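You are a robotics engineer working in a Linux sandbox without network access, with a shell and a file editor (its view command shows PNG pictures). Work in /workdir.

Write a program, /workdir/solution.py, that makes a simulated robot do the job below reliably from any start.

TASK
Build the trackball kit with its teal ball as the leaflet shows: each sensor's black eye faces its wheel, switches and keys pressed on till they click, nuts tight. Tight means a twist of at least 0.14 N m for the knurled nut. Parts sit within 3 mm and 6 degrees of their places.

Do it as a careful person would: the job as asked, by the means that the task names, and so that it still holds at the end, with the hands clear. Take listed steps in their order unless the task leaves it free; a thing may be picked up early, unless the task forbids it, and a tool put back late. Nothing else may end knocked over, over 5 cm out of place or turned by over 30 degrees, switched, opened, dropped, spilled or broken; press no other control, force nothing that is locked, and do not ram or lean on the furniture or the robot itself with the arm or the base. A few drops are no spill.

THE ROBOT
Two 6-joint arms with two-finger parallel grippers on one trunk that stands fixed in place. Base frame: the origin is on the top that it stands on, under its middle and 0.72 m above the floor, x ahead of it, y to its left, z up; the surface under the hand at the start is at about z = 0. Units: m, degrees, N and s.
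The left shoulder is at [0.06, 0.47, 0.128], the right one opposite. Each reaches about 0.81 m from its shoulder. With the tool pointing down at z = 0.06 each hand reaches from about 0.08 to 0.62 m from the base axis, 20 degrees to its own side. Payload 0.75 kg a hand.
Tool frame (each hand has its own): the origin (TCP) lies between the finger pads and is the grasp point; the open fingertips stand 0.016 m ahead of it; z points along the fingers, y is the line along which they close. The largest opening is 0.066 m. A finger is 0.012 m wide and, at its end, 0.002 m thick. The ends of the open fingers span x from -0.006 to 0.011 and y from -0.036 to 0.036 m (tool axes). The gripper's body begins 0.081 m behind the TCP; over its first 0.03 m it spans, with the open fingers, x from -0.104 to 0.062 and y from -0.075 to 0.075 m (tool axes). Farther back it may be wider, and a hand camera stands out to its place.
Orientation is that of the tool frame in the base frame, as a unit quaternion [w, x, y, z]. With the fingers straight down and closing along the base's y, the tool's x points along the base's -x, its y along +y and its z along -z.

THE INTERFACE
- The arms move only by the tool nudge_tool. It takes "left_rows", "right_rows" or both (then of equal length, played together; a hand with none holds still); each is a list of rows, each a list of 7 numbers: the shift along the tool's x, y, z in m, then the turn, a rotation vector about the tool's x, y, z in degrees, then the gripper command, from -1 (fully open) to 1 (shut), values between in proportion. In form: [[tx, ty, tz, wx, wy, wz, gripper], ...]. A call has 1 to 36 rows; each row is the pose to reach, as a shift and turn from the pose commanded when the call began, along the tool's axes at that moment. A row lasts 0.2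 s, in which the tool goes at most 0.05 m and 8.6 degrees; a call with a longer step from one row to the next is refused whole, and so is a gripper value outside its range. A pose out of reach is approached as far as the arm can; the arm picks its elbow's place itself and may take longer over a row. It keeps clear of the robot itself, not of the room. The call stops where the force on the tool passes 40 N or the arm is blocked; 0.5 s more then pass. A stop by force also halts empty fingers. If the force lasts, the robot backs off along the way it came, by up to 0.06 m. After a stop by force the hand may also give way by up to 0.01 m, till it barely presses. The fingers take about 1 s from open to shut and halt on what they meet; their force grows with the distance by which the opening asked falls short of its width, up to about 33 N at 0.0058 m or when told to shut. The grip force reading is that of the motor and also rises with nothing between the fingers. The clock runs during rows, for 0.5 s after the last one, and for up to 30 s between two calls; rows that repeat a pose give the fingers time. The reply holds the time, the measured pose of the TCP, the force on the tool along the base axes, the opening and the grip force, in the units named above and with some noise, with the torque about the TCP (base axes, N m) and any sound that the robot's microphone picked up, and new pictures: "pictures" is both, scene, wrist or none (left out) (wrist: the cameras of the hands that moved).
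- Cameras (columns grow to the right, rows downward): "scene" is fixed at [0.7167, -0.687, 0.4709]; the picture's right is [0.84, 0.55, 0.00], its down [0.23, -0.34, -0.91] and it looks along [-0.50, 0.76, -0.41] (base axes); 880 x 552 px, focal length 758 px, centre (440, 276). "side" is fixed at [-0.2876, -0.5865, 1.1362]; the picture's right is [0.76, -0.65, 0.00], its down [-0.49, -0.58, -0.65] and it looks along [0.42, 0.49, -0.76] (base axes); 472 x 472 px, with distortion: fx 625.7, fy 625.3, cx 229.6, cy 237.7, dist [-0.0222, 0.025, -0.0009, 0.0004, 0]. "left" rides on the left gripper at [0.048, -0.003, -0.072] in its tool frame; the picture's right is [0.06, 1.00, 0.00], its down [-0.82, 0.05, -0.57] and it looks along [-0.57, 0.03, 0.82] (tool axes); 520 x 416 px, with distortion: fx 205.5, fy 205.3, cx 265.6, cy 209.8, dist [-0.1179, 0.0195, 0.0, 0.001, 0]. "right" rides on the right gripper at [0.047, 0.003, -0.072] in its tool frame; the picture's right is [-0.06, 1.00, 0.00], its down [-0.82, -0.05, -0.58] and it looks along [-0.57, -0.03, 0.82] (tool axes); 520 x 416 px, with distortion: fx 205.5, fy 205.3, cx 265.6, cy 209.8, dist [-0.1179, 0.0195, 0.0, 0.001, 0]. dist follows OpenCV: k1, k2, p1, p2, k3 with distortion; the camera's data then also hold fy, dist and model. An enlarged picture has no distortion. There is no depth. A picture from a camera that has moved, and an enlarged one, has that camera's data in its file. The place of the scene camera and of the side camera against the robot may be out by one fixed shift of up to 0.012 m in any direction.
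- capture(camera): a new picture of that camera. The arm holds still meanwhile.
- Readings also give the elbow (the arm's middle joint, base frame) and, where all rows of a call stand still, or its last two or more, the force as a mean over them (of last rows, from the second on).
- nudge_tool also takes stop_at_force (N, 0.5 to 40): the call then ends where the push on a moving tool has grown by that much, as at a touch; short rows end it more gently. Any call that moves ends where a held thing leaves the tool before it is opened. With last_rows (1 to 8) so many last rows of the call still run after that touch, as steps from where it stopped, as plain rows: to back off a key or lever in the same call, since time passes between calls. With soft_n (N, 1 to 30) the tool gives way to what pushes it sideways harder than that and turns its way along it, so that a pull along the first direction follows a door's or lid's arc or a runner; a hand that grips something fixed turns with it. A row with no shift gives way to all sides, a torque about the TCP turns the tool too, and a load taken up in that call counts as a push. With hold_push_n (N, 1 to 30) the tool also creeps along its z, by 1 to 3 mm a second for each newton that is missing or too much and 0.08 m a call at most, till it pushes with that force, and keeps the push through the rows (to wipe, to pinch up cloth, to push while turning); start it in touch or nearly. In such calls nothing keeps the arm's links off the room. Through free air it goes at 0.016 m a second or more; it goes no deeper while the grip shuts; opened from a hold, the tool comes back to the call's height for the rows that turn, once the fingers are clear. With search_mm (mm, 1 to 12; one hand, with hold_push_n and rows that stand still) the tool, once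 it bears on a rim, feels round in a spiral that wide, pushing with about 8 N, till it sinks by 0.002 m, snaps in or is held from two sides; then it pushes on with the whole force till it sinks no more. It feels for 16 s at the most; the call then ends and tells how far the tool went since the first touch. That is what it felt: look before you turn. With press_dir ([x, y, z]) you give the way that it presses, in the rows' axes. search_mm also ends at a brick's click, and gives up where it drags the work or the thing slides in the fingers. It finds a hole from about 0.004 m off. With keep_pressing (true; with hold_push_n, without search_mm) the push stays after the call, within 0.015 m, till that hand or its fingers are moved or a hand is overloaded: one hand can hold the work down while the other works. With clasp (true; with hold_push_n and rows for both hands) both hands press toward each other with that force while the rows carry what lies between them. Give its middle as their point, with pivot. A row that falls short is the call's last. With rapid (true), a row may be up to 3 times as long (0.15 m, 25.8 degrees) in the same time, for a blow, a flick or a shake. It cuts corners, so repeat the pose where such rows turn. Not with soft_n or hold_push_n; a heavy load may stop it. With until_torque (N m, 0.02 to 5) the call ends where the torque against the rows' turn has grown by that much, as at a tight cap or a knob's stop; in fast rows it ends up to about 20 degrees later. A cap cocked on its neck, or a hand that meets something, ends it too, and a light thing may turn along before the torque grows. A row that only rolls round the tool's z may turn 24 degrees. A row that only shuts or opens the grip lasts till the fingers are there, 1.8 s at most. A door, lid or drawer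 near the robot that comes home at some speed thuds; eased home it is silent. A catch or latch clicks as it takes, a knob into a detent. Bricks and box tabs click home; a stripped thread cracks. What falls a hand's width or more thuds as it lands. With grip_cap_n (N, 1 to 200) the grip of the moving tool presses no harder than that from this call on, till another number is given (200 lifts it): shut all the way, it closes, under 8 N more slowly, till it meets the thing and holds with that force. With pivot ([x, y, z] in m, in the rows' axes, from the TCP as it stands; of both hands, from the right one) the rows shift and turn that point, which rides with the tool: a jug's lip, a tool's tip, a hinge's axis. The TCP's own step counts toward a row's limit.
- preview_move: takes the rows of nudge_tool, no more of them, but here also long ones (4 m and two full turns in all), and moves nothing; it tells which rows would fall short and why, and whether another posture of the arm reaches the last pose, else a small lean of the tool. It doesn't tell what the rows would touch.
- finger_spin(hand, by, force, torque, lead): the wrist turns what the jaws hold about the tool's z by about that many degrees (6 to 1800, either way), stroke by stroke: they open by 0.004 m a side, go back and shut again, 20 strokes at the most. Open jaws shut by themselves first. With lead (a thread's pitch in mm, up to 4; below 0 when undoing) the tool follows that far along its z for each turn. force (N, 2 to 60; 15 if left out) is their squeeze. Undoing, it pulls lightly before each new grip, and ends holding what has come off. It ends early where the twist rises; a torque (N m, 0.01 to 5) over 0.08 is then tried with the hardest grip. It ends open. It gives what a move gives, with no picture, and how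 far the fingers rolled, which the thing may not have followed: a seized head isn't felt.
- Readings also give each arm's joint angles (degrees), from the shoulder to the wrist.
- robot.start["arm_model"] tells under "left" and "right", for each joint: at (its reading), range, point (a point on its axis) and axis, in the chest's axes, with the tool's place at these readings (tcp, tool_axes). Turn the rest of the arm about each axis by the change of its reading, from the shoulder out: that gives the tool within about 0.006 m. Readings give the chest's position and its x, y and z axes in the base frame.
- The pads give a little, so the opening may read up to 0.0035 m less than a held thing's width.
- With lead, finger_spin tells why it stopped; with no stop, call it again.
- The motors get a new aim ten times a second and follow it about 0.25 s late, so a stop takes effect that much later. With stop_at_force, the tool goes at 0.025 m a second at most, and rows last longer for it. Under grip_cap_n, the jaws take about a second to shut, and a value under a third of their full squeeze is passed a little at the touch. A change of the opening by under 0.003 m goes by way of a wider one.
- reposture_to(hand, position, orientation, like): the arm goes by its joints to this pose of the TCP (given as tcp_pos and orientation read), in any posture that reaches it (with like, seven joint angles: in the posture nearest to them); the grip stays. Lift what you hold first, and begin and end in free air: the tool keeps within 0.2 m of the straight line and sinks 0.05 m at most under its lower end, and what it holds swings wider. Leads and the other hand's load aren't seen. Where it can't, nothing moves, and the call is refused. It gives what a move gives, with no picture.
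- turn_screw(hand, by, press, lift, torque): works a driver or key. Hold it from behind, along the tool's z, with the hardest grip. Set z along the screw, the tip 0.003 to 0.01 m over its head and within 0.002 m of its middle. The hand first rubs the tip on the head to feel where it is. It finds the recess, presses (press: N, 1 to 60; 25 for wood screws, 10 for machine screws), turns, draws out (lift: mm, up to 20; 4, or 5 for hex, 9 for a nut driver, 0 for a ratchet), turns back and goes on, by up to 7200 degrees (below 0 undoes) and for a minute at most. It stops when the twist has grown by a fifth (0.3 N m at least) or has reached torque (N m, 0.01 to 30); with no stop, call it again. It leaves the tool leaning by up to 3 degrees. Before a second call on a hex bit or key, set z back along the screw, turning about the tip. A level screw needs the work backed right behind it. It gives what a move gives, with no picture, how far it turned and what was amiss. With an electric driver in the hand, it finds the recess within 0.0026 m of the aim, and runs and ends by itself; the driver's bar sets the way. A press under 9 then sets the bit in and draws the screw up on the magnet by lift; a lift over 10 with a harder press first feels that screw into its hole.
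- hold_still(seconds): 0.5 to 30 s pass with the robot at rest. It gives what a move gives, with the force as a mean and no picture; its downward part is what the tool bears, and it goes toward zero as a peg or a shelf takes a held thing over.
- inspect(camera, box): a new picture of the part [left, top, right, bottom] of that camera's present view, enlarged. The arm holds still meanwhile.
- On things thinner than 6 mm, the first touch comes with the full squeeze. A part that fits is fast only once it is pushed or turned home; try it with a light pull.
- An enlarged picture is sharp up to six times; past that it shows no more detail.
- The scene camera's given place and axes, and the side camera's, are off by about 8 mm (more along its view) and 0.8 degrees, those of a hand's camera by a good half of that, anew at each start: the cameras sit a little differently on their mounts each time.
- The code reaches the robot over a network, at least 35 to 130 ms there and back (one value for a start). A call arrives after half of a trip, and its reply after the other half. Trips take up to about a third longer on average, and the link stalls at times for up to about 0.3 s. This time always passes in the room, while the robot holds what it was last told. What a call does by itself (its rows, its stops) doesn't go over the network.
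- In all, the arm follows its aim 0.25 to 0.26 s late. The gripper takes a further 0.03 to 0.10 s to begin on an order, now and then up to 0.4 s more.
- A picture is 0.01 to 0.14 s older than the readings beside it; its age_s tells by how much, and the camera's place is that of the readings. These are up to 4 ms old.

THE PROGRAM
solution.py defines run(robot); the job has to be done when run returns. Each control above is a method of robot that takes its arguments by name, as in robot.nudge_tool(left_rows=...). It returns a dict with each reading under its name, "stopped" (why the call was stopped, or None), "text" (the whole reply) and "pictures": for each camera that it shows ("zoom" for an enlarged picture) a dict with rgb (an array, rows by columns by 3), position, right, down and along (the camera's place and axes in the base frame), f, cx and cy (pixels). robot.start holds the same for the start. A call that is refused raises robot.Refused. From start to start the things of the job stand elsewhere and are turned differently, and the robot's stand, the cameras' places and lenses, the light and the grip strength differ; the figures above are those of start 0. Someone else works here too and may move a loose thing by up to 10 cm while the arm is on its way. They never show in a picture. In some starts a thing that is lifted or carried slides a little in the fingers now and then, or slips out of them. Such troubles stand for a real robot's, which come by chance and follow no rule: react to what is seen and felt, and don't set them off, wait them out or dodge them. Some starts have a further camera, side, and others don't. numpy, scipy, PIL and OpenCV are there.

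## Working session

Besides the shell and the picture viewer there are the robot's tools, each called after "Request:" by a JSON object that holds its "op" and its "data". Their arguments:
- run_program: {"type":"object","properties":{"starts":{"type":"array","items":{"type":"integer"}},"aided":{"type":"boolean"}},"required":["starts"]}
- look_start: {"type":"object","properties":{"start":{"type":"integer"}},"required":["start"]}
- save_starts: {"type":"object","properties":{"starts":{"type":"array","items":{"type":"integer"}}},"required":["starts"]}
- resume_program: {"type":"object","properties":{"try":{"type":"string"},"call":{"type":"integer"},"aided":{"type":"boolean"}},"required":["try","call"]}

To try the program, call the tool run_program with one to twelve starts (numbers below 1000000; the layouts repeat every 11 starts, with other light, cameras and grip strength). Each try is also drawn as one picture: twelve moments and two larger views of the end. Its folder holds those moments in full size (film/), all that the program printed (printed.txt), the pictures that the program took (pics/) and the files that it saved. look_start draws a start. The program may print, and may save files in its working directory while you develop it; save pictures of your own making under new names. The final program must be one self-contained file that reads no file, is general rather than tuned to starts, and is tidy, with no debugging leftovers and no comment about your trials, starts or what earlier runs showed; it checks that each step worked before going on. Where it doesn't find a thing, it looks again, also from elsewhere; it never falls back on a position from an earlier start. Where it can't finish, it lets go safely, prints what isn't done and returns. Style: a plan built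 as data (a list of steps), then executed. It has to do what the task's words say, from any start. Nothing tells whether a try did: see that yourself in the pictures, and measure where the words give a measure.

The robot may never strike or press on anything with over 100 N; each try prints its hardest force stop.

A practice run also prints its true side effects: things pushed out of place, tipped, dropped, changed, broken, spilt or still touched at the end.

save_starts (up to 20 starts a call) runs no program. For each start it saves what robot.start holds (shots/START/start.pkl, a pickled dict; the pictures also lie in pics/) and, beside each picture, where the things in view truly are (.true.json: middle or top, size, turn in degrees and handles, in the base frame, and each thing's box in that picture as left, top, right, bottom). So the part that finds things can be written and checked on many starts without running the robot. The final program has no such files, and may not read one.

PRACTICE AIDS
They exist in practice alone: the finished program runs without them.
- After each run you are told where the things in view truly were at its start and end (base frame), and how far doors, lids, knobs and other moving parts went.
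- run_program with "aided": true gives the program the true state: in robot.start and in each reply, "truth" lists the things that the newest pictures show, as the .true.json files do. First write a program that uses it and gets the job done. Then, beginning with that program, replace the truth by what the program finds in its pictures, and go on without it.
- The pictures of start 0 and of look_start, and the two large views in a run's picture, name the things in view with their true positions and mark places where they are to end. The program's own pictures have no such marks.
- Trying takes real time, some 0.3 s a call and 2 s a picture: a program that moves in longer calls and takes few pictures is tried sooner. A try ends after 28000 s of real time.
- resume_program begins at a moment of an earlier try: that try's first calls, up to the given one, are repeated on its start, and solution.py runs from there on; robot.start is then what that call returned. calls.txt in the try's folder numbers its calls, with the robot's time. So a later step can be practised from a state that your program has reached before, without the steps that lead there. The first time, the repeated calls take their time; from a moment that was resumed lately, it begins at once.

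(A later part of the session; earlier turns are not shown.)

```bash
cd /workdir && cat src/h_scout.py src/i_routes.py
```

```text
# ---------------------------------------------------------------- looking over the table

LANE_X, LANE_Z = 300.0, 200.0
STATIONS = {"left": (470, 335, 200, 70), "right": (-420, -275, -130)}
VANTAGES = ((0, 0), (50, -60), (-50, 40))  # successive sweeps are shifted ahead and outward by these
CALIBRATION_VIEWS = ((-90, 120, 0), (-45, 190, 12), (0, 100, 15), (45, 170, -8), (90, 110, 8), (135, 130, 0))
NEARBY = 160.0
RECOGNISED = 0.3  # the least likeness that counts as having found a thing


class Scout:
    """Finds things with the hand cameras, from a lane high above the table."""

    def __init__(self, arms, bench):
        self.arms, self.bench = arms, bench
        self.views, self.near = [], None
        self.vantages = itertools.cycle(VANTAGES)

    def station(self, arm, y, x=LANE_X):
        """The pose over the lane at y that is nearest to x."""
        poses = [shift(place, y, LANE_Z) @ spin(z=90 * arm.sign) @ DOWN
                 for place in np.linspace(np.clip(x, LANE_X - 100, LANE_X + 100), LANE_X, 6)]
        return next((pose for pose in poses if arm.leeway(pose) > 10), poses[-1])

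    def enter_lane(self, arm, y, x=LANE_X):
        target = self.station(arm, y, x)
        if np.abs(twist_between(arm.pose, target) / spread(25, 25, 25, 10, 10, 10)).max() > 1:
            rise = max(0.0, 140 - arm.pose[2, 3])
            arm.move(*([shift(z=rise) @ arm.pose] if rise else []), target)

    def make_way(self, for_arm=None):
        for arm in self.arms:
            if arm is not for_arm:
                self.enter_lane(arm, STATIONS[arm.side][0])

    def sweep(self, near=None):
        """Take pictures of the whole table or the part near a spot, from other places than the last time."""
        self.views, self.near, (ahead, outward) = [], near, next(self.vantages)
        for arm in self.arms:
            views = []
            for y in np.add(STATIONS[arm.side], arm.sign * outward):
                if near is None or abs(y - near[1]) < NEARBY:
                    self.make_way(arm)
                    arm.grip = -1.0
                    self.enter_lane(arm, y, LANE_X + ahead)
                    views += [arm.snap([left, 0, left + 250, 200]) for left in (30, 250)]
            if near is None:
                arm.table_tone = np.median([tones(view.photo)[:330:4, ::4].copy() for view in views], axis=(0, 1, 2))
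            self.views += views

    def close_ups(self, leads):
        """An enlarged picture for each lead of a spot and its radius."""
        pictures = {}
        for index in sorted(range(len(leads)), key=lambda k: leads[k][0][1]):
            spot, radius = leads[index][:2]
            arm = self.arms[0 if spot[1] > 0 else 1]
            self.make_way(arm)
            self.enter_lane(arm, spot[1] + arm.sign * 35, spot[0])
            pictures[index] = arm.look(spot, radius + 20)
        return [pictures[index] for index in range(len(leads))]

    def search(self, wanted, cue=None):
        """Find things of the wanted kinds in the last sweep, by their own paints or by the given cue."""
        views, known = [view.arm.framed(view) for view in self.views], self.bench.shape()
        leads = []
        for paint in sorted({cue or kind.cue for kind in wanted}):
            for spot, radius in patches(unexplained(views, paint, known), 22 if paint == "blue" else 3):
                kinds = [kind for kind in dict.fromkeys(wanted)
                         if paint == (cue or kind.cue) and 0.3 * kind.radius < radius < 1.3 * kind.radius + 15]
                on_table = 0 < spot[0] < 680 and abs(spot[1]) < 560
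                if kinds and on_table and (self.near is None or length((spot - self.near)[:2]) < NEARBY):
                    leads.append((spot, max(radius, *(kind.radius for kind in kinds)), kinds, radius))
        sightings = []
        for view, (spot, _, kinds, radius) in sorted(zip(self.close_ups(leads), leads), key=lambda x: -x[1][1]):
            near = [thing.shape for thing in sightings if length(thing.middle - spot) < 70]
            blockers = self.bench.around(spot) + join(near).only_solids()
            found = [recognise(view, kind, spot, 10 + abs(kind.radius - radius), blockers) for kind in kinds]
            NOTE("lead", spot, radius, [(t.kind.name, t.likeness, t.pose) for t in found], view.call)
            thing = max(found, key=lambda thing: thing.likeness)
            if thing.likeness > RECOGNISED and not self.bench.refuted(thing):
                sink = thing.shape.corners()[:, 2].min() - level_under(thing.middle, blockers)
                ray = thing.middle - view.eye
                thing.pose = shift(*-sink * ray / ray[2]) @ thing.pose
                sightings.append(thing)
        things, wanted = [], list(wanted)
        for thing in sorted(sightings, key=lambda thing: -thing.likeness):
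            twin = any(other.kind is thing.kind and length(other.middle - thing.middle) < thing.kind.radius
                       for other in things + self.bench.loose)
            if thing.kind in wanted and not twin:
                wanted.remove(thing.kind)
                things.append(thing)
        return things

    def missing(self, wanted):
        wanted = list(wanted)
        for thing in self.bench.loose:
            if thing.kind in wanted:
                wanted.remove(thing.kind)
        return wanted

    def take_stock(self, wanted):
        """Find the wanted kinds anew in the last sweep, beginning with those on the rack."""
        self.bench.loose = []
        for rack in self.search([RACKS]):
            racked = [Thing(kind, rack.pose @ place) for kind, place in RACKED if kind in wanted]
            self.bench.loose.append(rack)
            for thing, view in zip(racked, self.close_ups([(thing.middle, thing.kind.radius) for thing in racked])):
                blockers = rack.shape.only_solids()
                fit = track(view, thing.kind.shape, thing.pose, spread(3, 3, 2, 1, 1, 2), blockers)
                thing = judge(view, thing.kind, fit, blockers)
                NOTE("racked", thing.kind.name, thing.likeness)
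                self.bench.loose += [thing] * (thing.likeness > RECOGNISED)
        self.add_missing(wanted)
        self.bench.chart_clutter([view.arm.framed(view) for view in self.views])

    def add_missing(self, wanted):
        """Look for what is missing by its paint, then by its edges."""
        self.bench.loose += self.search([kind for kind in self.missing(wanted) if kind.cue in PAINTS])
        for cue in ("busy", "faint"):
            self.bench.loose += self.search(self.missing(wanted), cue)

    def locate(self, wanted):
        """See to it that the first of the wanted kinds is known: look where things were lost, then everywhere."""
        while self.bench.lost:
            thing = self.bench.lost.pop()
            self.sweep(thing.middle)
            self.add_missing([kind for kind in wanted if kind is thing.kind])
        if self.missing(wanted[:1]):
            self.follow_base()
            self.sweep()
            self.take_stock(wanted)
            NOTE('loose',[(t.kind.name,t.likeness,t.pose) for t in self.bench.loose])

    def find_base(self):
        self.bench.base = None
        for _ in range(2):
            self.sweep()
            for thing in self.search([BASES]):
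                self.bench.base = levelled(thing.pose)
                return
        raise Setback("the base was not found")

    def follow_base(self):
        """Find the kit, as far as it is built, in the neighbourhood of its last place."""
        kind = Kind("kit", self.bench.kit, "blue")
        for reach in (130, 20):
            spot = carry(self.bench.base, kind.middle)
            [view] = self.close_ups([(spot, kind.radius + reach)])
            thing = recognise(view, kind, spot, reach, Shape())
            NOTE("info", "follow", thing.likeness, twist_between(self.bench.base, thing.pose))
            if thing.likeness > RECOGNISED:
                self.bench.base = levelled(thing.pose)

    def calibrate(self):
        """Learn each camera's place from the fingers, and each arm's offsets from views of the base."""
        for arm in self.arms:
            self.enter_lane(arm, arm.sign * 400)
        for arm in self.arms:
            views = []
            for opening in (6, 30, FULL_OPENING):
                arm.set_opening(opening)
                views.append(arm.snap([170, 120, 370, 280]))
            NOTE("mount", set_mount(arm, views))
        self.find_base()
        views = []
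        for arm in self.arms:
            self.make_way(arm)
            spot = carry(self.bench.base, [0, -25, 20])
            outward = spot - arm.links.shoulder
            bearing = spin(z=np.degrees(np.arctan2(outward[1], outward[0])))
            for roll, distance, lean in CALIBRATION_VIEWS:
                for extra in range(0, 40, 5):
                    target = (shift(*spot) @ bearing @ spin(y=-lean - extra) @ spin(z=arm.sign * roll) @ DOWN
                              @ shift(-25, 0, -distance))
                    if arm.leeway(target) > 8:
                        arm.move(target)
                        views.append(arm.look(spot, 95))
                        break
        for deviation in (spread(20, 20, 10, 3, 3, 4), spread(4, 4, 4, 1, 1, 1)):
            placed = [view.arm.framed(view) for view in views]
            fits = [track(view, BASE, self.bench.base, deviation) for view in placed]
            fits = [refine([(view, BASE, Shape())], fit.pose, spread(20, 20, 20, 5, 5, 5), blurs=(1.6, 1.1))
                    for view, fit in zip(placed, fits)]
            sightings = [(view, fit) for view, fit in zip(placed, fits) if fit.quality > 0.45]
            if any(sum(view.arm is arm for view, _ in sightings) < 2 for arm in self.arms):
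                raise Setback("the base was not seen well enough to calibrate the arms")
            self.bench.base = adjust_arms(self.arms, sightings, self.bench.base)
            NOTE("calib", [fit.quality for fit in fits], self.bench.base, [(a.offsets, a.stand, a.mount, a.table_tone) for a in self.arms], [twist_between(self.bench.base, v.arm.framed(v).camera @ inverse(v.camera) @ f.pose) for v, f in sightings], [v.call for v in views])


# ---------------------------------------------------------------- choosing holds and routes

GAPS = (2.5, 4.5, 7.0)  # room beside a thing that the fingers may open to
RELAY_COST = 9.0  # of setting a thing down to take it anew, in the units of a hold's cost
RELAY_SPOTS = ((190, 0), (250, 60), (250, -60), (330, 200), (330, -200))


def fill(shape, counts):
    """Points throughout a shape whose solids have eight corners."""
    u, v, w = (part.ravel() for part in np.meshgrid(*(np.linspace(0, 1, count) for count in counts)))
    face = np.array([u * v, (1 - u) * v, (1 - u) * (1 - v), u * (1 - v)])
    return np.vstack([np.vstack([face * (1 - w), face * w]).T @ corners for corners, *_ in shape.solids])


HAND_POINTS = fill(join(prism(span(*extent[:4]), *extent[4:], "robot") for extent in (
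    (-27, 31, -64, 64, -81, -44), (-17, 17, -75, 75, -110, -81), (35, 62, -22, 22, -95, -70),
    (-104, -30, -22, 22, -150, -95), (-35, 35, -35, 35, -230, -110))), (6, 11, 3))


class Relief:
    """The height of everything on the table: exactly, for the fingers, and padded, for the rest of the hand."""

    def __init__(self, shape, clutter):
        self.exact = np.zeros_like(clutter)
        for corners, *_ in sorted(shape.solids, key=lambda solid: solid[0][:, 2].max()):
            cv2.fillConvexPoly(self.exact, cv2.convexHull(cells(corners)), float(corners[:, 2].max()))
        self.padded = cv2.dilate(self.exact, disc(8)) + 6
        self.clutter = clutter

    @staticmethod
    def headroom(heights, poses, points):
        """For each pose, the least height of the points over the map."""
        placings = (carry(pose, points) for pose in poses)
        return np.array([(placed[:, 2] - heights.T[tuple(cells(placed).T)]).min() for placed in placings])

    def room(self, tools, width):
        """For each tool pose: the widest free gap beside a thing of that width, and a cost for what is near."""
        gaps, cost = np.zeros(len(tools)), 12.0 * (self.headroom(self.clutter, tools, HAND_POINTS) < 15)
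        free = np.flatnonzero(self.headroom(self.padded, tools, HAND_POINTS) > 0)
        for gap in GAPS:
            points = fill(Shape((), finger_shape(width + 2 * gap).solids[::4]), (5, 3, 7))
            points = np.vstack([points, fill(Shape((), finger_shape(width + 2 * gap).solids[1::4]), (7, 4, 4))])
            free = free[self.headroom(self.exact, tools[free], points) > 1]
            gaps[free] = gap
            cost[free] += 4.0 * (self.headroom(self.clutter, tools[free], points) < 0)
        return gaps, np.where(gaps > 0, cost + 0.15 * (GAPS[-1] - gaps) ** 2, np.inf)


@dataclass
class Stay:
    """A thing at one pose. For each arm and hold: the cost, the best symmetry, and the gap that is free."""
    pose: np.ndarray
    cost: np.ndarray
    symmetry: np.ndarray
    gap: np.ndarray


def assess(arms, relief, kind, pose, steepest=50.0, lean_cost=1.0):
    tools = pose @ kind.symmetries[:, None] @ kind.grips
    lean = np.degrees(np.arccos(np.clip(-tools[..., 2, 2], -1, 1)))
    cost, gaps = np.full((len(arms), *lean.shape), np.inf), np.zeros(lean.shape)
    upright = (lean < steepest) & (np.abs(tools[..., 2, 1]) < 0.3)
    for arm, own in zip(arms, cost):
        if upright.any():
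            leeway = np.minimum(arm.leeway(tools[upright]), arm.leeway(shift(z=45) @ tools[upright]))
            twist = np.abs(arm.angles_for(tools[upright])[:, [3, 5]]) @ [0.5, 0.25]
            own[upright] = np.where(leeway > 3, 40 / (np.abs(leeway) + 4) + twist, np.inf)
    for width in np.unique(kind.widths):
        chosen = np.isfinite(cost).any(0) & (kind.widths == width)
        gaps[chosen], crowding = relief.room(tools[chosen], width)
        cost[:, chosen] += crowding + lean_cost * (lean[chosen] / 15) ** 1.3
    best = cost.argmin(1)
    return Stay(pose, cost.min(1), best, gaps[best, np.arange(len(kind.grips))])


@dataclass
class Route:
    """How to take a thing and where to put it: on its seat if final, else down on the table."""
    arm: Arm
    grip: np.ndarray
    width: float
    gaps: tuple
    target: np.ndarray
    final: bool
    cost: float


def free_spots(relief, kind, wishes):
    """For each wished place on the table, a roomy one near it."""
    space = cv2.distanceTransform(np.uint8(relief.exact + relief.clutter == 0), cv2.DIST_L2, 3)
    places = np.argwhere(space > kind.radius + 12)
    roominess = np.minimum(space[tuple(places.T)], kind.radius + 55)
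    places = places[:, ::-1] + MAP_CORNER
    return sorted({tuple(places[(np.linalg.norm(places - wish, axis=1) - 2 * roominess).argmin()]) for wish in wishes})


def relay_stays(arms, bench, thing):
    """The thing set down in every steady way on some free places of the table."""
    relief = Relief(bench.shape(without=thing), bench.clutter)
    return [assess(arms, relief, thing.kind, shift(*spot) @ spin(z=yaw) @ rest)
            for spot in free_spots(relief, thing.kind, RELAY_SPOTS) for rest in thing.kind.steady_rests
            for yaw in np.arange(0, 360 / thing.kind.fold if rest[2, 2] > 0.999 else 360, 30)]


def plan_route(arms, bench, thing, step):
    """The first leg of the cheapest way to the step's seat, with the thing set down between if need be."""
    kind, seat = thing.kind, bench.base @ shift(z=step.drop) @ step.seat
    here = assess(arms, Relief(bench.shape(), bench.clutter), kind, thing.pose)
    goal = assess(arms, Relief(bench.shape(without=thing) + kind.shape.at(seat), bench.clutter), kind, seat,
                  steepest=5 if step.finish == "tighten" else 35, lean_cost=6.0)
    stays, onward = [goal], goal.cost[None]
    if (here.cost + goal.cost).min() > RELAY_COST + 5:
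        stays += relay_stays(arms, bench, thing)
        costs = np.array([stay.cost for stay in stays[1:]])
        for _ in range(3):
            remaining = RELAY_COST + (costs + onward.min(0)).min((1, 2), keepdims=True)
            onward = np.concatenate([goal.cost[None], costs + remaining])
    total = here.cost + onward
    index, *hold = np.unravel_index(total.argmin(), total.shape)
    hold, there = tuple(hold), stays[index]
    first, second = kind.symmetries[here.symmetry[hold]], kind.symmetries[there.symmetry[hold]]
    return Route(arms[hold[0]], first @ kind.grips[hold[1]], kind.widths[hold[1]], (here.gap[hold], there.gap[hold]),
                 there.pose @ second @ inverse(first), there is goal, total.min())
```

```bash
cd /workdir && cat src/j_builder.py dev/rec.py
```

```text
# ---------------------------------------------------------------- building

CONFIRMED = 0.42  # the least quality of a fit at close range
ATTEMPTS = 5
NUT_WIDTH = 20.0
STROKE = 130.0  # a nut is turned from this angle of the wrist on one side to the same on the other
TIGHT_TWIST, AMPLE_TWIST = 0.19, 0.27  # N m; a tight nut takes 0.14, the rest allows for the reading's noise


@dataclass
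class Load:
    """A thing in the fingers, with its pose in the tool's frame."""
    thing: Thing
    route: Route
    in_hand: np.ndarray
    width: float
    quality: float = 0.75

    def tool_for(self, pose):
        return pose @ inverse(self.in_hand)


class Builder:
    def __init__(self, robot):
        self.robot = robot
        self.arms = [Arm(robot, side) for side in ("left", "right")]
        self.bench = Bench(self.arms)
        self.scout = Scout(self.arms, self.bench)
        self.arm, self.load = self.arms[0], None
        self.remaining = list(PLAN)
        self.seat = None  # of the present step's part, once it sits there

    def travel(self, target):
        """Rise, cross over everything on the way, and come down on the target."""
        arm, start = self.arm, self.arm.pose
        self.scout.make_way(arm)
        relief = Relief(self.bench.shape(), self.bench.clutter)
        heights = np.maximum(np.maximum(relief.padded, relief.clutter), 35)
        points = np.vstack([HAND_POINTS, fill(finger_shape(arm.width), (3, 2, 3))])
        if self.load:
            points = np.vstack([points, carry(self.load.in_hand, self.load.thing.kind.shape.corners())])
        inward = [shift(np.clip(LANE_X - pose[0, 3], -80, 100)) @ pose for pose in (start, target)]
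        ways = []
        for way in ([], inward[:1], inward[1:], inward):
            way = [start, *way, target]
            poses = np.vstack([arm.links.between(a, b, np.linspace(0, 1, 20)) for a, b in itertools.pairwise(way)])
            level = (poses[:, 2, 3] - relief.headroom(heights, poses, points)).max() + 12
            if all(arm.leeway(pose) > 0 for pose in way[1:-1]):
                ways.append((level + 25 * len(way), min(level, LANE_Z), way))
        _, level, way = min(ways, key=lambda option: option[0])
        way = [shift(z=max(0.0, level - pose[2, 3])) @ pose for pose in way]
        arm.move(*way, target)

    def measure(self, thing, deviation, afresh=False):
        """Bring the thing's pose up to date from a close look; give how far it changed."""
        kind, before = thing.kind, thing.pose
        view = self.arm.look(thing.middle, kind.radius + 2.5 * deviation[0] + 3)
        blockers = self.bench.around(thing.middle, without=thing)
        found = judge(view, kind, track(view, kind.shape, thing.pose, deviation, blockers), blockers)
        if afresh:
            other = recognise(view, kind, thing.middle, 20, blockers)
            found = other if other.likeness > found.likeness + 0.05 else found
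        NOTE("measure", kind.name, found.likeness, found.pose, twist_between(before, found.pose))
        if found.quality < CONFIRMED or found.likeness < 0.8 * RECOGNISED:
            self.bench.discard(thing)
            raise Setback(f"the {kind.name} is not where it was seen")
        thing.pose = found.pose
        return np.linalg.norm(carry(thing.pose, kind.hull) - carry(before, kind.hull), axis=1).max()

    def hover(self, thing, route, height):
        """The route's hold on the thing, raised until the fingertips are that high above it."""
        tool = thing.pose @ route.grip
        return shift(z=thing.shape.corners()[:, 2].max() + height - carry(tool, [PAD, 0, FINGERTIP])[2]) @ tool

    def approach(self, step):
        """Bring a hand over the handiest part for the step; give the part and its route."""
        self.scout.locate([later.kind for later in self.remaining])
        for _ in range(3):
            things = [thing for thing in self.bench.loose if thing.kind is step.kind]
            if not things:
                raise Setback(f"no {step.kind.name} was found")
            astray = [thing for thing in things if length((thing.pose - self.bench.base @ step.seat)[:3, 3]) < 25]
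            options = [(thing, plan_route(self.arms, self.bench, thing, step)) for thing in astray or things]
            thing, route = min(options, key=lambda option: option[1].cost)
            if not np.isfinite(route.cost):
                self.bench.discard(thing)
                raise Setback(f"no hand can get hold of the {step.kind.name}")
            NOTE("route", step.name, route.arm.side, route.cost, route.width, route.gaps, route.final, route.grip, route.target)
            self.arm = route.arm
            self.arm.set_opening(route.width + 2 * route.gaps[0])
            self.travel(self.hover(thing, route, 25 + 0.6 * thing.kind.radius))
            if self.measure(thing, spread(6, 6, 3, 1, 1, 5), afresh=True) < 12:
                return thing, route
        raise Setback(f"the {step.kind.name} does not stay in one place")

    def pick(self, thing, route):
        arm = self.arm
        arm.move(self.hover(thing, route, 8))
        self.measure(thing, spread(2, 2, 2, 0.7, 0.7, 2))
        arm.lower(shift(z=3) @ thing.pose @ route.grip)
        self.measure(thing, spread(1.5, 1.5, 1, 0.5, 0.5, 2))
        arm.lower(thing.pose @ route.grip)
        NOTE("grasp", twist_between(thing.pose @ route.grip, arm.pose), inverse(arm.pose) @ thing.pose)
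        arm.relax()
        arm.set_opening(0)
        NOTE("shut", arm.width, route.width, arm.reply[arm.side + "_gripper_force"])
        if not -5 < arm.width - route.width < 2.5:
            raise Setback(f"the fingers did not close on the {thing.kind.name}")
        self.load = Load(thing, route, inverse(route.grip), arm.width)
        self.bench.loose.remove(thing)
        arm.move(shift(z=18) @ arm.pose, pace=5)
        arm.heard = ""
        self.check_hold()

    def check_hold(self):
        if self.arm.width < self.load.width - 4:
            raise Setback(f"the {self.load.thing.kind.name} slipped out of the fingers")

    def measure_load(self):
        """Bring the pose in the hand up to date."""
        self.check_hold()
        arm, load, kind = self.arm, self.load, self.load.thing.kind
        view = arm.look(carry(arm.pose @ load.in_hand, kind.middle), kind.radius + 8)
        view = view.placed(arm.mount, finger_shape(arm.width).only_solids())
        fit = track(view, kind.shape, load.in_hand, spread(1.5, 0.7, 1.2, 3, 4, 2), level=False)
        if fit.quality < load.quality - 0.08:
            pivot = shift(PAD, 0, FINGERTIP - 3)
            guesses = [pivot @ spin(y=swing) @ inverse(pivot) @ load.in_hand for swing in range(-36, 37, 9)]
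            fits = [track(view, kind.shape, guess, spread(4, 0.7, 3, 3, 5, 2), level=False) for guess in guesses]
            fit = max([fit] + [other for other in fits if other.quality > fit.quality + 0.06], key=lambda f: f.quality)
        NOTE("load", kind.name, fit.quality, arm.pose @ fit.pose, twist_between(inverse(load.route.grip), fit.pose))
        if fit.quality < CONFIRMED:
            raise Setback(f"the {kind.name} is not seen well in the fingers")
        load.in_hand, load.quality = fit.pose, fit.quality

    def measure_kit(self, spot, kit_pose, deviation, blockers=None):
        """The kit's pose as this hand sees it from here, best known near the spot."""
        arm = self.arm
        view = arm.look(spot, max(60, self.remaining[0].kind.radius + 20))
        blockers = blockers or self.load.thing.kind.shape.at(arm.pose @ self.load.in_hand)
        centre = frame(kit_pose, spot)
        fit = track(view, self.bench.kit.at(inverse(centre) @ kit_pose), centre, deviation, blockers.only_solids())
        NOTE("kit", fit.quality, fit.pose @ inverse(centre) @ kit_pose, twist_between(centre, fit.pose), len(PLAN) - len(self.remaining))
        if fit.quality < CONFIRMED:
            raise Setback("the base is not where it was seen")
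        return fit.pose @ inverse(centre) @ kit_pose

    def sink(self, target, firmest=4.0):
        """Lower the load towards the target until it rests on something; give the height that is left."""
        arm, tool, push = self.arm, self.load.tool_for(target), 0.0
        while push <= firmest and arm.pose[2, 3] > tool[2, 3] - 3:
            if arm.steer(tool, 2.5, self.load.in_hand[:3, 3], push=push, free=False) < 0.8:
                push += 2
            NOTE("sink", push, twist_between(target, arm.pose @ self.load.in_hand))
        return arm.pose[2, 3] - tool[2, 3]

    def let_go(self):
        arm, load = self.arm, self.load
        arm.relax(keep=0.6 if self.latched() else -0.3)
        load.thing.pose, self.load = arm.pose @ load.in_hand, None
        self.bench.loose.append(load.thing)
        arm.set_opening(load.route.width + 2 * load.route.gaps[1])
        arm.move(self.hover(load.thing, load.route, 8), pace=6)

    def set_down(self, target):
        self.travel(self.load.tool_for(shift(z=20) @ target))
        self.check_hold()
        self.arm.move(self.load.tool_for(shift(z=9) @ target))
        self.sink(target, firmest=2)
        self.let_go()

    def insert(self, step, seat):
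        """Line the load up over its seat by sight and lower it in; give the kit's pose as seen from here."""
        arm, load, kit_pose = self.arm, self.load, self.bench.base
        self.travel(load.tool_for(shift(z=step.entry + 25) @ kit_pose @ seat))
        self.measure_load()
        kit_pose = self.measure_kit((kit_pose @ seat)[:3, 3], kit_pose, spread(3, 3, 1.5, 0.5, 0.5, 1.5))
        for _ in range(4):
            arm.move(load.tool_for(shift(z=step.entry + 14) @ kit_pose @ seat))
            arm.lower(load.tool_for(shift(z=step.entry + 6) @ kit_pose @ seat), load.in_hand[:3, 3])
            self.measure_load()
            kit_pose = self.measure_kit((kit_pose @ seat)[:3, 3], kit_pose, spread(1, 1, 1, 0.4, 0.4, 0.7))
            target = shift(z=step.drop) @ kit_pose @ seat
            if step.kind is BALLS:
                arm.lower(load.tool_for(target))
                return kit_pose
            self.sink(target)
            self.measure_load()
            left = arm.pose[2, 3] - load.tool_for(target)[2, 3]
            NOTE("info", "left", left, arm.heard)
            if left < step.entry - 2.5 and self.press(target) if step.finish == "click" else left < 2.5:
                return kit_pose
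            arm.move(shift(z=step.entry + 5 - left) @ arm.pose, pace=5)
        raise Setback(f"the {step.name} does not go in")

    def latched(self):
        return self.arm.heard.rfind("snap") > self.arm.heard.rfind("pop")

    def press(self, target):
        """Press the load down ever harder until it has clicked, and once more after that."""
        arm, load = self.arm, self.load
        for force in (7, 10, 13, 17, 21):
            home = self.latched()
            arm.steer(load.tool_for(target), 2.0, load.in_hand[:3, 3], push=force, free=False)
            NOTE("press", force, inverse(target) @ arm.pose @ load.in_hand, arm.reply["text"])
            if home:
                break
        return self.latched()

    def round_nut(self, nut):
        """The hand upright over the nut, with its present roll and the fingertips low on the knurl."""
        arm = self.arm
        angles = arm.angles_for(shift(*nut.pose[:3, 3]) @ DOWN @ shift(z=-FINGERTIP - 3))
        return arm.pose_at(np.r_[angles[:5], arm.angles[5]])

    def wrench(self, friction):
        """Turn the held nut on by degrees, until it resists amply or the fingers slip; give the greatest twist."""
        arm, start, twists = self.arm, self.arm.pose, [0.0]
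        while (len(twists) < 12 and max(twists) < AMPLE_TWIST and arm.width > NUT_WIDTH - 2
               and length((arm.pose - start)[:2, 3]) < 2):
            twists.append(arm.inch() - friction)
        NOTE("info", "wrench", 100 * friction, 100 * np.array(twists), "w", arm.width, (arm.pose - start)[:3, 3])
        return max(twists)

    def tighten(self, nut):
        """Screw the nut down stroke by stroke, lining the hand up by sight for each."""
        arm = self.arm
        arm.set_opening(NUT_WIDTH + 14)
        self.travel(shift(z=22) @ self.round_nut(nut))
        friction = np.mean([arm.inch() for _ in range(5)][1:])
        self.measure(nut, spread(3, 3, 2, 0.5, 0.5, 5))
        arm.lower(self.round_nut(nut))
        for _ in range(24):
            arm.roll(np.degrees(arm.angles[5]) - STROKE)
            self.measure(nut, spread(2, 2, 1.5, 0.5, 0.5, 5))
            arm.drive([self.round_nut(nut)], rest=True)
            arm.set_opening(0)
            NOTE("info", "stroke", carry(inverse(arm.pose), nut.pose[:3, 3]), "w", arm.width)
            if abs(arm.width - NUT_WIDTH) > 2:
                raise Setback("the fingers did not close on the nut")
            arm.drive([arm.pose], push=2, free=False)
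            resisted = arm.roll(np.degrees(arm.angles[5]) + STROKE, pace=11, until_torque=0.1)["stopped"]
            NOTE("info", "to", np.degrees(arm.angles[5]), carry(inverse(arm.pose), nut.pose[:3, 3]), "w", arm.width)
            twist = self.wrench(friction) if resisted else 0.0
            arm.relax()
            arm.set_opening(NUT_WIDTH + 14)
            arm.drive([self.round_nut(nut)], rest=True)
            if twist > TIGHT_TWIST:
                arm.move(shift(z=20) @ arm.pose, pace=6)
                return
        raise Setback("the nut does not get tight")

    def faces_away(self, sensor):
        view, blockers = self.arm.look(sensor.middle, 25), self.bench.around(sensor.middle, without=sensor)
        right, wrong = (paint_agreement(view, SENSOR.at(sensor.pose @ spin(z=turn)), blockers) for turn in (0, 180))
        return wrong > right + 0.1

    def check_seat(self, thing, step, seat, kit_pose):
        thing.pose = kit_pose @ seat
        self.arm.move(shift(z=10 + 0.4 * thing.kind.radius) @ self.arm.pose)
        kit_pose = self.measure_kit(thing.pose[:3, 3], kit_pose, spread(2, 2, 1, 0.4, 0.4, 1), thing.shape)
        self.bench.base = levelled(kit_pose)
        thing.pose = kit_pose @ seat
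        self.measure(thing, spread(2, 2, 1, 3, 3, 3))
        error = twist_between(seat, inverse(kit_pose) @ thing.pose)
        NOTE("seated", step.name, error)
        offsets = carry(thing.pose, thing.kind.hull) - carry(kit_pose @ seat, thing.kind.hull)
        if max(offsets[:, 2].max(), length(offsets.mean(0)[:2])) > 4:
            raise Setback(f"the {step.name} does not sit in its place")
        if step.kind is SENSORS and self.faces_away(thing):
            thing.pose = thing.pose @ spin(z=180)
            raise Setback(f"the {step.name} faces away from its wheel")
        if step.finish == "click" and not self.latched():
            raise Setback(f"the {step.name} has sprung out again")

    def place(self, step):
        """Bring a part to the step's seat; give the seat as the part came to be turned in it."""
        for _ in range(5):
            thing, route = self.approach(step)
            self.pick(thing, route)
            if route.final:
                seat = shift(z=-step.drop) @ inverse(self.bench.base) @ route.target
                kit_pose = self.insert(step, seat)
                self.let_go()
                self.check_seat(thing, step, seat, kit_pose)
                self.bench.loose.remove(thing)
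                return seat
            self.measure_load()
            self.set_down(route.target)
        raise Setback(f"the {step.name} could not be turned the right way")

    def carry_out(self, step):
        seat = self.seat = self.place(step) if self.seat is None else self.seat
        if step.finish == "tighten":
            nut, seat = Thing(step.kind, self.bench.base @ seat), shift(z=-THREAD) @ seat
            self.tighten(nut)
            self.check_seat(nut, step, seat, self.bench.base)
        self.bench.kit += step.kind.shape.at(seat)
        self.seat = None

    def recover(self):
        """Get the hand clear, see where the kit stands, and set any load down on a free place of the table."""
        arm = self.arm
        if self.load:
            arm.set_opening(0)
            if arm.width < self.load.width - 4:
                self.bench.lost.append(Thing(self.load.thing.kind, arm.pose))
                self.load = None
        else:
            arm.set_opening(arm.width + 8)
        arm.move(shift(z=np.clip(130 - arm.pose[2, 3], 0, 30)) @ arm.pose, pace=6)
        if self.bench.base is not None:
            self.scout.follow_base()
        if self.load:
            thing = self.load.thing
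            [spot] = free_spots(Relief(self.bench.shape(), self.bench.clutter), thing.kind, [thing.middle[:2]])
            self.set_down(shift(*(spot - thing.middle[:2]), -thing.shape.corners()[:, 2].min()) @ thing.pose)

    def attempt(self, action):
        try:
            action()
        except (Setback, self.robot.Refused) as setback:
            print(f"setback: {setback}")
            NOTE("setback", str(setback))
            return False
        return True

    def persist(self, action):
        """Try an action until it works, a few times at most, with the hands cleared after each failure."""
        for _ in range(ATTEMPTS):
            if self.attempt(action):
                return True
            if not any(self.attempt(self.recover) for _ in range(3)):
                break
        return False

    def survey(self):
        self.scout.calibrate()
        self.scout.take_stock([step.kind for step in self.remaining])
        NOTE('loose',[(t.kind.name,t.likeness,t.pose) for t in self.bench.loose]); cv2.imwrite('clutter.png',np.uint8(np.clip(self.bench.clutter*2,0,255)))

    def build(self):
        """Carry out the plan's steps in their order; give those that are left undone."""
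        if self.persist(self.survey):
            while self.remaining and self.persist(lambda: self.carry_out(self.remaining[0])):
                self.remaining.pop(0)
        self.attempt(self.scout.make_way)
        return self.remaining


def run(robot):
    undone = Builder(robot).build()
    print("not done: " + ", ".join(step.name for step in undone) if undone else "the trackball is built")


import pickle, time, traceback
class Recorder:
    def __init__(s,robot): s._r=robot; s.start=robot.start; s.Refused=robot.Refused; s.log=[]; s.notes=[]
    def __getattr__(s,name):
        def call(**kw):
            r=getattr(s._r,name)(**kw)
            s.log.append((name,kw,{k:(v if k!='pictures' else {c:{a:b for a,b in p.items() if a!='rgb'} for c,p in v.items()}) for k,v in r.items()}))
            return r
        return call
    def note(s,*a): s.notes.append((len(s.log),)+a)
def NOTE(*a): REC.note(*a)
_vi=View.__init__
def _vinit(s,*a): _vi(s,*a);s.call=len(REC.log)-1
View.__init__=_vinit
_run=run
def run(robot):
    global REC
    REC=Recorder(robot);t0=time.process_time()
    try: _run(REC)
    except Exception: print(traceback.format_exc()[-700:])
    finally:
        st={k:(v if k!='pictures' else {c:{a:b for a,b in p.items() if a!='rgb'} for c,p in v.items()}) for k,v in robot.start.items()}
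        import resource;REC.note('cpu',round(time.process_time()-t0),resource.getrusage(0).ru_maxrss//1024)
        pickle.dump((st,REC.log,REC.notes),open('log.pkl','wb'))
```

```bash
cd /workdir/dev && ls && cat lib.py ed.py lg.py pm.py cm.py ss.py why.py pl.py; ls ../runs | tail -15
```

```text
a2.py
a3.py
ba0.py
base.pkl
cal0.py
cal1.pkl
cal1.py
cal2.pkl
cal2.py
cl.py
cm.py
col.py
e1.py
e10.py
e11.py
e12.py
e2.py
e3.py
e4.py
e5.py
e6.py
e7.py
e8.py
e9.py
ed.py
exp0.py
eye.py
fitbase.py
fitfingers.py
fitparts.py
kin.py
lens.py
lg.py
lib.py
m5.py
mem.log
mem.sh
mk.sh
nuts.py
pl.py
pm.py
pv.py
rec.py
sp.py
ss.py
sv.py
sv2.py
t1.py
t2.py
t3.py
t4.py
t5.py
t6.py
t7.py
tones.pkl
v
why.py
zs.py
import sys,glob,pickle,os
sys.path.insert(0,'/workdir')
for _f in sorted(glob.glob('/workdir/src/*.py')): exec(compile(open(_f).read(),_f,'exec'))
from mont import grid,save,load
np.set_printoptions(suppress=True,linewidth=200,precision=2)
def campose(p):
    R=np.array([p['right'],p['down'],p['along']]).T;u,_,v=np.linalg.svd(R)
    return frame(u@v,np.array(p['position'])*1e3)
def draw(view,shape,blockers=Shape(),im=None,col=(255,0,255),s=1):
    im=cv2.resize(view.photo.rgb,None,fx=s,fy=s,interpolation=cv2.INTER_CUBIC) if im is None else im
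    for u in edge_samples(view,shape,blockers,most=3000)[1]:
        x,y=np.round((u+.5)*s-.5).astype(int);im[y,x]=col
    return im
def bundle(make,P,items,free,dev,rounds=(4,3,2,1.5,1.1,1.1),sig=2.0,verbose=False):
    """items: list of [[(view,arg,blockers)],pose,prior]"""
    P=dict(P);P0=dict(P)
    for sg in rounds:
        n=len(free);H=np.eye(n)/sig**2;g=np.array([(P0[k]-P[k])/sig**2 for k in free]);C={}
        def get(arg):
            if arg not in C:
                mk=(lambda P:make(P)) if arg is None else (lambda P:make(P,arg))
                S=mk(P);C[arg]=S,np.array([(mk({**P,k:P[k]+.01}).edges[:,:6]-S.edges[:,:6])/.01 for k in free])
            return C[arg]
        qs=[]
        for it in items:
            f=refine([(v,get(a)[0],b) for v,a,b in it[0]],it[1],dev,prior=it[2],blurs=(sg*1.5,sg));it[1]=f.pose;qs.append(f.quality)
            A=[];B=[];w=[];r=[]
            for v,a,b in it[0]:
                S,D=get(a);Sp=S.at(f.pose);W=Sp.edges[:,13].copy();Sp.edges[:,13]=np.arange(len(W))
                pts,pix,nor,idx=edge_samples(v,Sp,b,most=2000);idx=idx.astype(int)
                if len(pts)<9: continue
                e=Sp.edges[idx];t=(np.linalg.norm(pts-e[:,:3],axis=1)/np.linalg.norm(e[:,3:6]-e[:,:3],axis=1))[None,:,None]
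                d=(D[:,idx,:3]*(1-t)+D[:,idx,3:]*t)@f.pose[:3,:3].T
                J=pixel_rates(v,pts,nor,f.pose[:3,3]);fo,tr=match_edges(*edge_profiles(v,pix,nor,int(3*sg+3)),np.zeros(len(pts)),sg)
                A.append(J);B.append((d*J[None,:,:3]).sum(2).T);w.append(tr*W[idx]*.1);r.append(fo)
            if not A: continue
            A,B,w,r=map(np.concatenate,(A,B,w,r));St=np.diag(dev**-2.)
            Haa=np.linalg.inv(A.T*w@A+St);Hab=A.T*w@B
            H+=B.T*w@B-Hab.T@Haa@Hab;g+=B.T*w@r-Hab.T@Haa@(A.T*w@r-St@twist_between(it[2],f.pose))
        d=np.linalg.solve(H,g)
        for k,x in zip(free,d): P[k]+=x
        if verbose: print(sg,'q',np.round(np.mean(qs),3),np.round(min(qs),2),'step',np.round(abs(d).max(),2))
    sd=np.sqrt(np.diag(np.linalg.inv(H)))
    print('q',np.round(np.mean(qs),2),np.round(min(qs),2),{k:round(float(v),2) for k,v in P.items()},'loose',{k:round(float(s),2) for k,s in zip(free,sd) if s>.15})
    return P
import json
View.rgb=property(lambda s:s.photo.rgb)
def loadrun(run):
    d=run if os.path.isdir(run) else f'/workdir/runs/{run}'
    st,log,notes=pickle.load(open(d+'/log.pkl','rb'));return d,st,log,notes
def runpics(d,log):
    """index of call -> picture with rgb loader"""
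    files=sorted(f for f in glob.glob(d+'/pics/*_zoom.png'));files.sort(key=lambda f:int(os.path.basename(f).split('_')[0]))
    idx=[i for i,l in enumerate(log) if l[0]=='inspect']
    files=files[len(files)-len(idx):]
    return dict(zip(idx,files))
def getpic(log,files,i):
    p=dict(log[i][2]['pictures']['zoom']);p['rgb']=cv2.imread(files[i])[...,::-1].copy();return p
def plot(curves,w=300,h=260,title=''):
    im=np.full((h,w,3),255,np.uint8);P=np.vstack([np.c_[x,y] for x,y in curves]);lo,hi=P.min(0),P.max(0)
    cols=[(220,0,0),(0,150,0),(0,0,255),(200,140,0),(160,0,200),(0,170,190),(0,0,0)]
    for k,(x,y) in enumerate(curves):
        p=(np.c_[x,y]-lo)/np.maximum(hi-lo,1e-9)*[w-20,-(h-35)]+[10,h-10];cv2.polylines(im,[np.int32(p)],False,cols[k%7],1,cv2.LINE_AA)
    cv2.putText(im,f'{title} y {lo[1]:.2f}..{hi[1]:.2f}',(4,14),0,.45,(0,0,0));cv2.rectangle(im,(0,0),(w-1,h-1),(0,0,0));return im
class Rb: pass
def replay(run):
    """arms and a function giving the view of call i"""
    d,st,log,notes=loadrun(run);F=runpics(d,log);r=Rb();r.start=st;A={h:Arm(r,h) for h in('left','right')}
    def view(i):
        a=A[log[i][1]['camera']];a.read(next((log[j][2] for j in range(i,-1,-1) if 'left_tcp_pos' in log[j][2]),st));return a.framed(View(getpic(log,F,i),a))
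    return A,view,st,log,notes
D57=np.array([1,1,1,57.3,57.3,57.3])
def NOTE(*a): pass
TN={'trackball base':'base','slotted roller':'slotted roller','idler roller':'idler','wheel sensor':'sensor','top plate':'top plate','thumb wheel ring':'ring','resin ball':'teal ball','switch board':'switch board','wrist rest':'wrist rest','knurled nut':'nut','key switch':'switch','key cap':'key'}
KINDS={k.name:k for k in [s.kind for s in PLAN]+[BASES,RACKS]}
def calibrated(run):
    A,view,st,log,notes=replay(run);c=[n for n in notes if n[1]=='calib'][-1]
    for a,x in zip(A.values(),c[4]): a.offsets,a.stand,a.mount,a.table_tone=x
    return A,view,st,log,notes,c[3]
def sub(f,a,b):
    import glob
    f=glob.glob(f'/workdir/src/{f}_*.py')[0] if len(f)==1 else f
    s=open(f).read();assert s.count(a)==1,(f,a,s.count(a));open(f,'w').write(s.replace(a,b))
def cut(f,a,b,new):
    import glob
    f=glob.glob(f'/workdir/src/{f}_*.py')[0] if len(f)==1 else f
    s=open(f).read();assert s.count(a)==1,(f,a,s.count(a));i=s.index(a);j=s.index(b,i+1) if b else len(s);open(f,'w').write(s[:i]+new+s[j:])
from lib import *
np.set_printoptions(precision=1)
def f(x): return ' '.join(f'{v:.1f}' for v in np.ravel(x))
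def show(run,only=None,kinds=None):
    d,st,log,notes=loadrun(run);cur='';last=''
    for n in notes:
        k=n[1]
        if k=='route': cur=n[2]
        if only and not any(o in cur for o in only): continue
        if kinds and k not in kinds: continue
        if k=='route': s=f'\n== {n[2]} {n[3]} c{n[4]:.0f} w{n[5]} g{f(n[6])} {"" if n[7] else "RELAY "+f(n[9][:2,3])}'
        elif k=='measure': s=f'meas {n[3]:.2f} z{n[4][2,3]:.1f} [{f(n[5]*D57)}]'
        elif k=='grasp': s=f'grasp [{f(n[2]*D57)}]'
        elif k=='shut': s=f'shut {n[2]:.1f}'
        elif k=='load': s=f'load {n[3]:.2f} [{f(n[5]*D57)}]'
        elif k=='kit': s=f'kit {n[2]:.2f} [{f(n[4]*D57)}]'
        elif k=='sink': s=f'{"sink " if last!=k else ""}p{n[2]:.0f}({f(n[3][:3])})'
        elif k=='press': s=f'press {n[2]} {f(n[3][:3,3])} {"CLICK" if "click" in n[4] else ""} F{f(log[n[0]-1][2][[q for q in log[n[0]-1][1] if "rows" in q][0][:-4]+"force"])}'
        elif k=='seated': s=f'SEATED [{f(n[3]*D57)}]'
        elif k=='spin': s='spin '+n[2].split('left_tcp')[0][:330].replace('\n',' ')+f(n[3][:3,3])
        elif k in('setback','cpu','info'): s=k.upper()+' '+' '.join(x if isinstance(x,str) else f(x) for x in n[2:])
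        else: continue
        print((s if k=='sink' and last==k else f'{s} @{n[0]}' if k in('route','setback','load','measure') else s),end='; ');last=k
    print()
if __name__=='__main__': show(sys.argv[1],sys.argv[2].split(',') if len(sys.argv)>2 and sys.argv[2] else None,sys.argv[3].split(',') if len(sys.argv)>3 else None)
from lib import *
# pm.py run:call ... : pictures with the fit noted right after them, from several runs
ims=[];C={}
for a in sys.argv[2:]:
    run,c=a.split(':');run=f'{sys.argv[1]}_start{run}'
    if run not in C: C[run]=calibrated(run)
    A,view,st,log,notes,base=C[run]
    if c[0]=='s': c=[n[0] for n in notes if n[1]=='setback'][int(c[1:])]
    c=int(c)
    while log[c-1][0]!='inspect': c-=1
    v=view(c-1);im=v.rgb.copy()
    for n in notes:
        if n[0]==c and n[1] in('measure','load'): draw(v,KINDS[n[2]].shape.at(n[4]),im=im)
        if n[0]==c and n[1]=='kit': draw(v,(BASE+join(s.kind.shape.at(s.seat) for s in PLAN[:n[5]])).at(n[3]),im=im)
        if n[1]=='lead' and n[5]==c-1: k,l,p=max(n[4],key=lambda x:x[1]);draw(v,KINDS[k].shape.at(p),im=im)
    cv2.putText(im,f'{run[-3:]}:{c}',(2,16),0,.6,(255,255,255),2);ims.append(im)
save('v/a.png',grid(ims,3 if len(ims)!=4 else 2))
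from lib import *
# cm.py prefix start... : scene picture + clutter map with loose things
ims=[]
for s in sys.argv[2:]:
    run=f'{sys.argv[1]}_start{s}';d,st,log,notes=loadrun(run)
    c=cv2.imread(d+'/clutter.png');n=[n for n in notes if n[1]=='loose'][0];base=[n for n in notes if n[1]=='calib'][-1][3]
    for k,l,p in n[2]+[('base',1,base)]:
        cv2.polylines(c,[cv2.convexHull(cells(KINDS[k].shape.at(p).corners()))],True,(0,255,0) if l>.45 else (255,0,0),3)
    c=np.ascontiguousarray(c.transpose(1,0,2)[::-1,::-1])[50:900,100:1400];c=cv2.resize(c,(660,414),interpolation=cv2.INTER_AREA);cv2.putText(c,s,(2,16),0,.6,(255,255,255),2)
    f=sorted(glob.glob(d+'/film/*.png'))[0];ims+=[cv2.resize(cv2.imread(f)[...,::-1],(660,414),interpolation=cv2.INTER_AREA),c]
save('v/a.png',grid(ims,2))
from lib import *
from collections import defaultdict
S=defaultdict(list)
for run in sorted(glob.glob(f'/workdir/runs/{sys.argv[1]}_*')):
    A,view,st,log,notes,base=calibrated(run)
    for i,n in enumerate(notes):
        if n[1]=='seated':
            m,k=notes[i-1],notes[i-2];kind=KINDS[m[2]];P=m[4];seat=displaced(inverse(k[3])@P,-n[3]);v=view(n[0]-1)
            a,b=carry(P,kind.hull),carry(k[3]@seat,kind.hull);ray=unit(b-v.eye);al=((a-b)*ray).sum(1);ac=np.linalg.norm(np.cross(a-b,ray),axis=1)
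            kit=(BASE+join(s.kind.shape.at(s.seat) for s in PLAN[:k[5]])).at(k[3]).only_solids()
            q0=refine([(v,kind.shape,kit)],P,spread(.1,.1,.1,.1,.1,.1),blurs=(1.1,)).quality
            q1=track(v,kind.shape,k[3]@seat,spread(.7,.7,.3,.3,.3,3),kit).quality
            S[n[2].split()[-1]].append(f'{run[-2:]}:{ac.max():.1f}/{-al.mean():.1f}/{q0*100:.0f}{(q1-q0)*100:+.0f}')
for k in S: print(k,*S[k])
from pl import *
def why(arms,b,th):
    k=th.kind;rel=Relief(b.shape(),b.clutter);tools=(th.pose@k.symmetries[:,None]@k.grips);W=np.broadcast_to(k.widths,tools.shape[:2]).ravel();tools=tools.reshape(-1,4,4)
    lean=np.degrees(np.arccos(np.clip(-tools[:,2,2],-1,1)));ok=(lean<50)&(abs(tools[:,2,1])<.3);tools,lean,W=tools[ok],lean[ok],W[ok]
    print(k.name,th.middle.round(),len(tools),'near',[(t.kind.name,round(length(t.middle-th.middle))) for t in b.loose if t is not th and length(t.middle-th.middle)<90])
    hand=rel.headroom(rel.padded,tools,HAND_POINTS)>0
    g=np.zeros(len(tools))
    for w in np.unique(W): g[W==w]=rel.room(tools[W==w],w)[0]
    for a in arms:
        lw=np.minimum(a.leeway(tools),a.leeway(shift(z=45)@tools))
        for L in np.unique(lean.round()): m=lean.round()==L;print(' ',a.side,L,'n',m.sum(),'reach',(lw[m]>3).sum(),'max %.0f'%lw[m].max(),'hand',hand[m].sum(),'fingers',(g[m]>0).sum(),'all',((lw>3)&(g>0))[m].sum())
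if __name__=='__main__':
    arms,b=truth_bench(loadrun('011_start108')[1]);b.loose=[t for t in b.loose if t.kind in(NUTS,RINGS,BALLS,RESTS,RACKS)]
    for t in b.loose:
        if t.kind is NUTS: why(arms,b,t)
    for st in PLAN[:11]: b.kit+=st.kind.shape.at(st.seat)
    for st in PLAN[11:13]:
        seat=b.base@st.seat;print(seat[:3,3],[a.leeway(seat@DOWN@shift(z=-16)) for a in arms],[np.degrees(a.angles_for(seat@DOWN@shift(z=-61))) for a in arms])
from lib import *
import time
def truth_bench(st):
    r=Rb();r.start=st;arms=[Arm(r,h) for h in('left','right')];b=Bench(arms);sw=['red switch','yellow switch']
    for t in st['truth']:
        nm=TN[t['name']];nm=sw.pop() if nm=='switch' else 'red key' if nm=='key' else nm;k=KINDS[nm]
        P=shift(*np.array(t['centre'])*1e3)@spin(z=t['yaw'])@spin(x=t['tilt'] if nm=='sensor' else 0)@shift(*-k.middle)
        if nm=='base': P[2,3]=0;b.base=P
        else: b.loose.append(Thing(k,P))
        if nm=='idler': b.loose.append(Thing(RACKS,P@shift(0,-40,-32)))
    return arms,b
if __name__=='__main__':
  for s in map(int,sys.argv[1:]):
    arms,b=truth_bench(loadrun(f'011_start{s}')[1]);print('---',s,end=' ')
    for step in PLAN:
        th=[t for t in b.loose if t.kind is step.kind]
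        if th:
            th=th[0];print('|',step.name.split()[-1],end=' ')
            for leg in range(5):
                t0=time.time()
                try: r=plan_route(arms,b,th,step)
                except Setback: print('NONE',end=' ');break
                ln=lambda T:round(np.degrees(np.arccos(np.clip(-(T@r.grip)[2,2],-1,1))))
                print(f'{r.arm.side[0]}{r.cost:.0f}'+(f' t{ln(th.pose)}/{ln(r.target)}' if ln(th.pose)+ln(r.target) else '')+(f' g{r.gaps[0]:.0f}/{r.gaps[1]:.0f}' if min(r.gaps)<7 else '')+(f' w{r.width}' if step.kind is SENSORS else '')+(f' >{r.target[:2,3].round()} {time.time()-t0:.1f}s' if not r.final else ''),end=' ')
                th.pose=r.target
                if r.final: break
            b.loose.remove(th)
        b.kit=b.kit+step.kind.shape.at(step.seat)
    print()
019_start104
019_start107
020_start107
021_start107
022_start220
022_start221
022_start222
022_start223
022_start224
022_start225
022_start226
022_start227
022_start228
022_start229
022_start230
```

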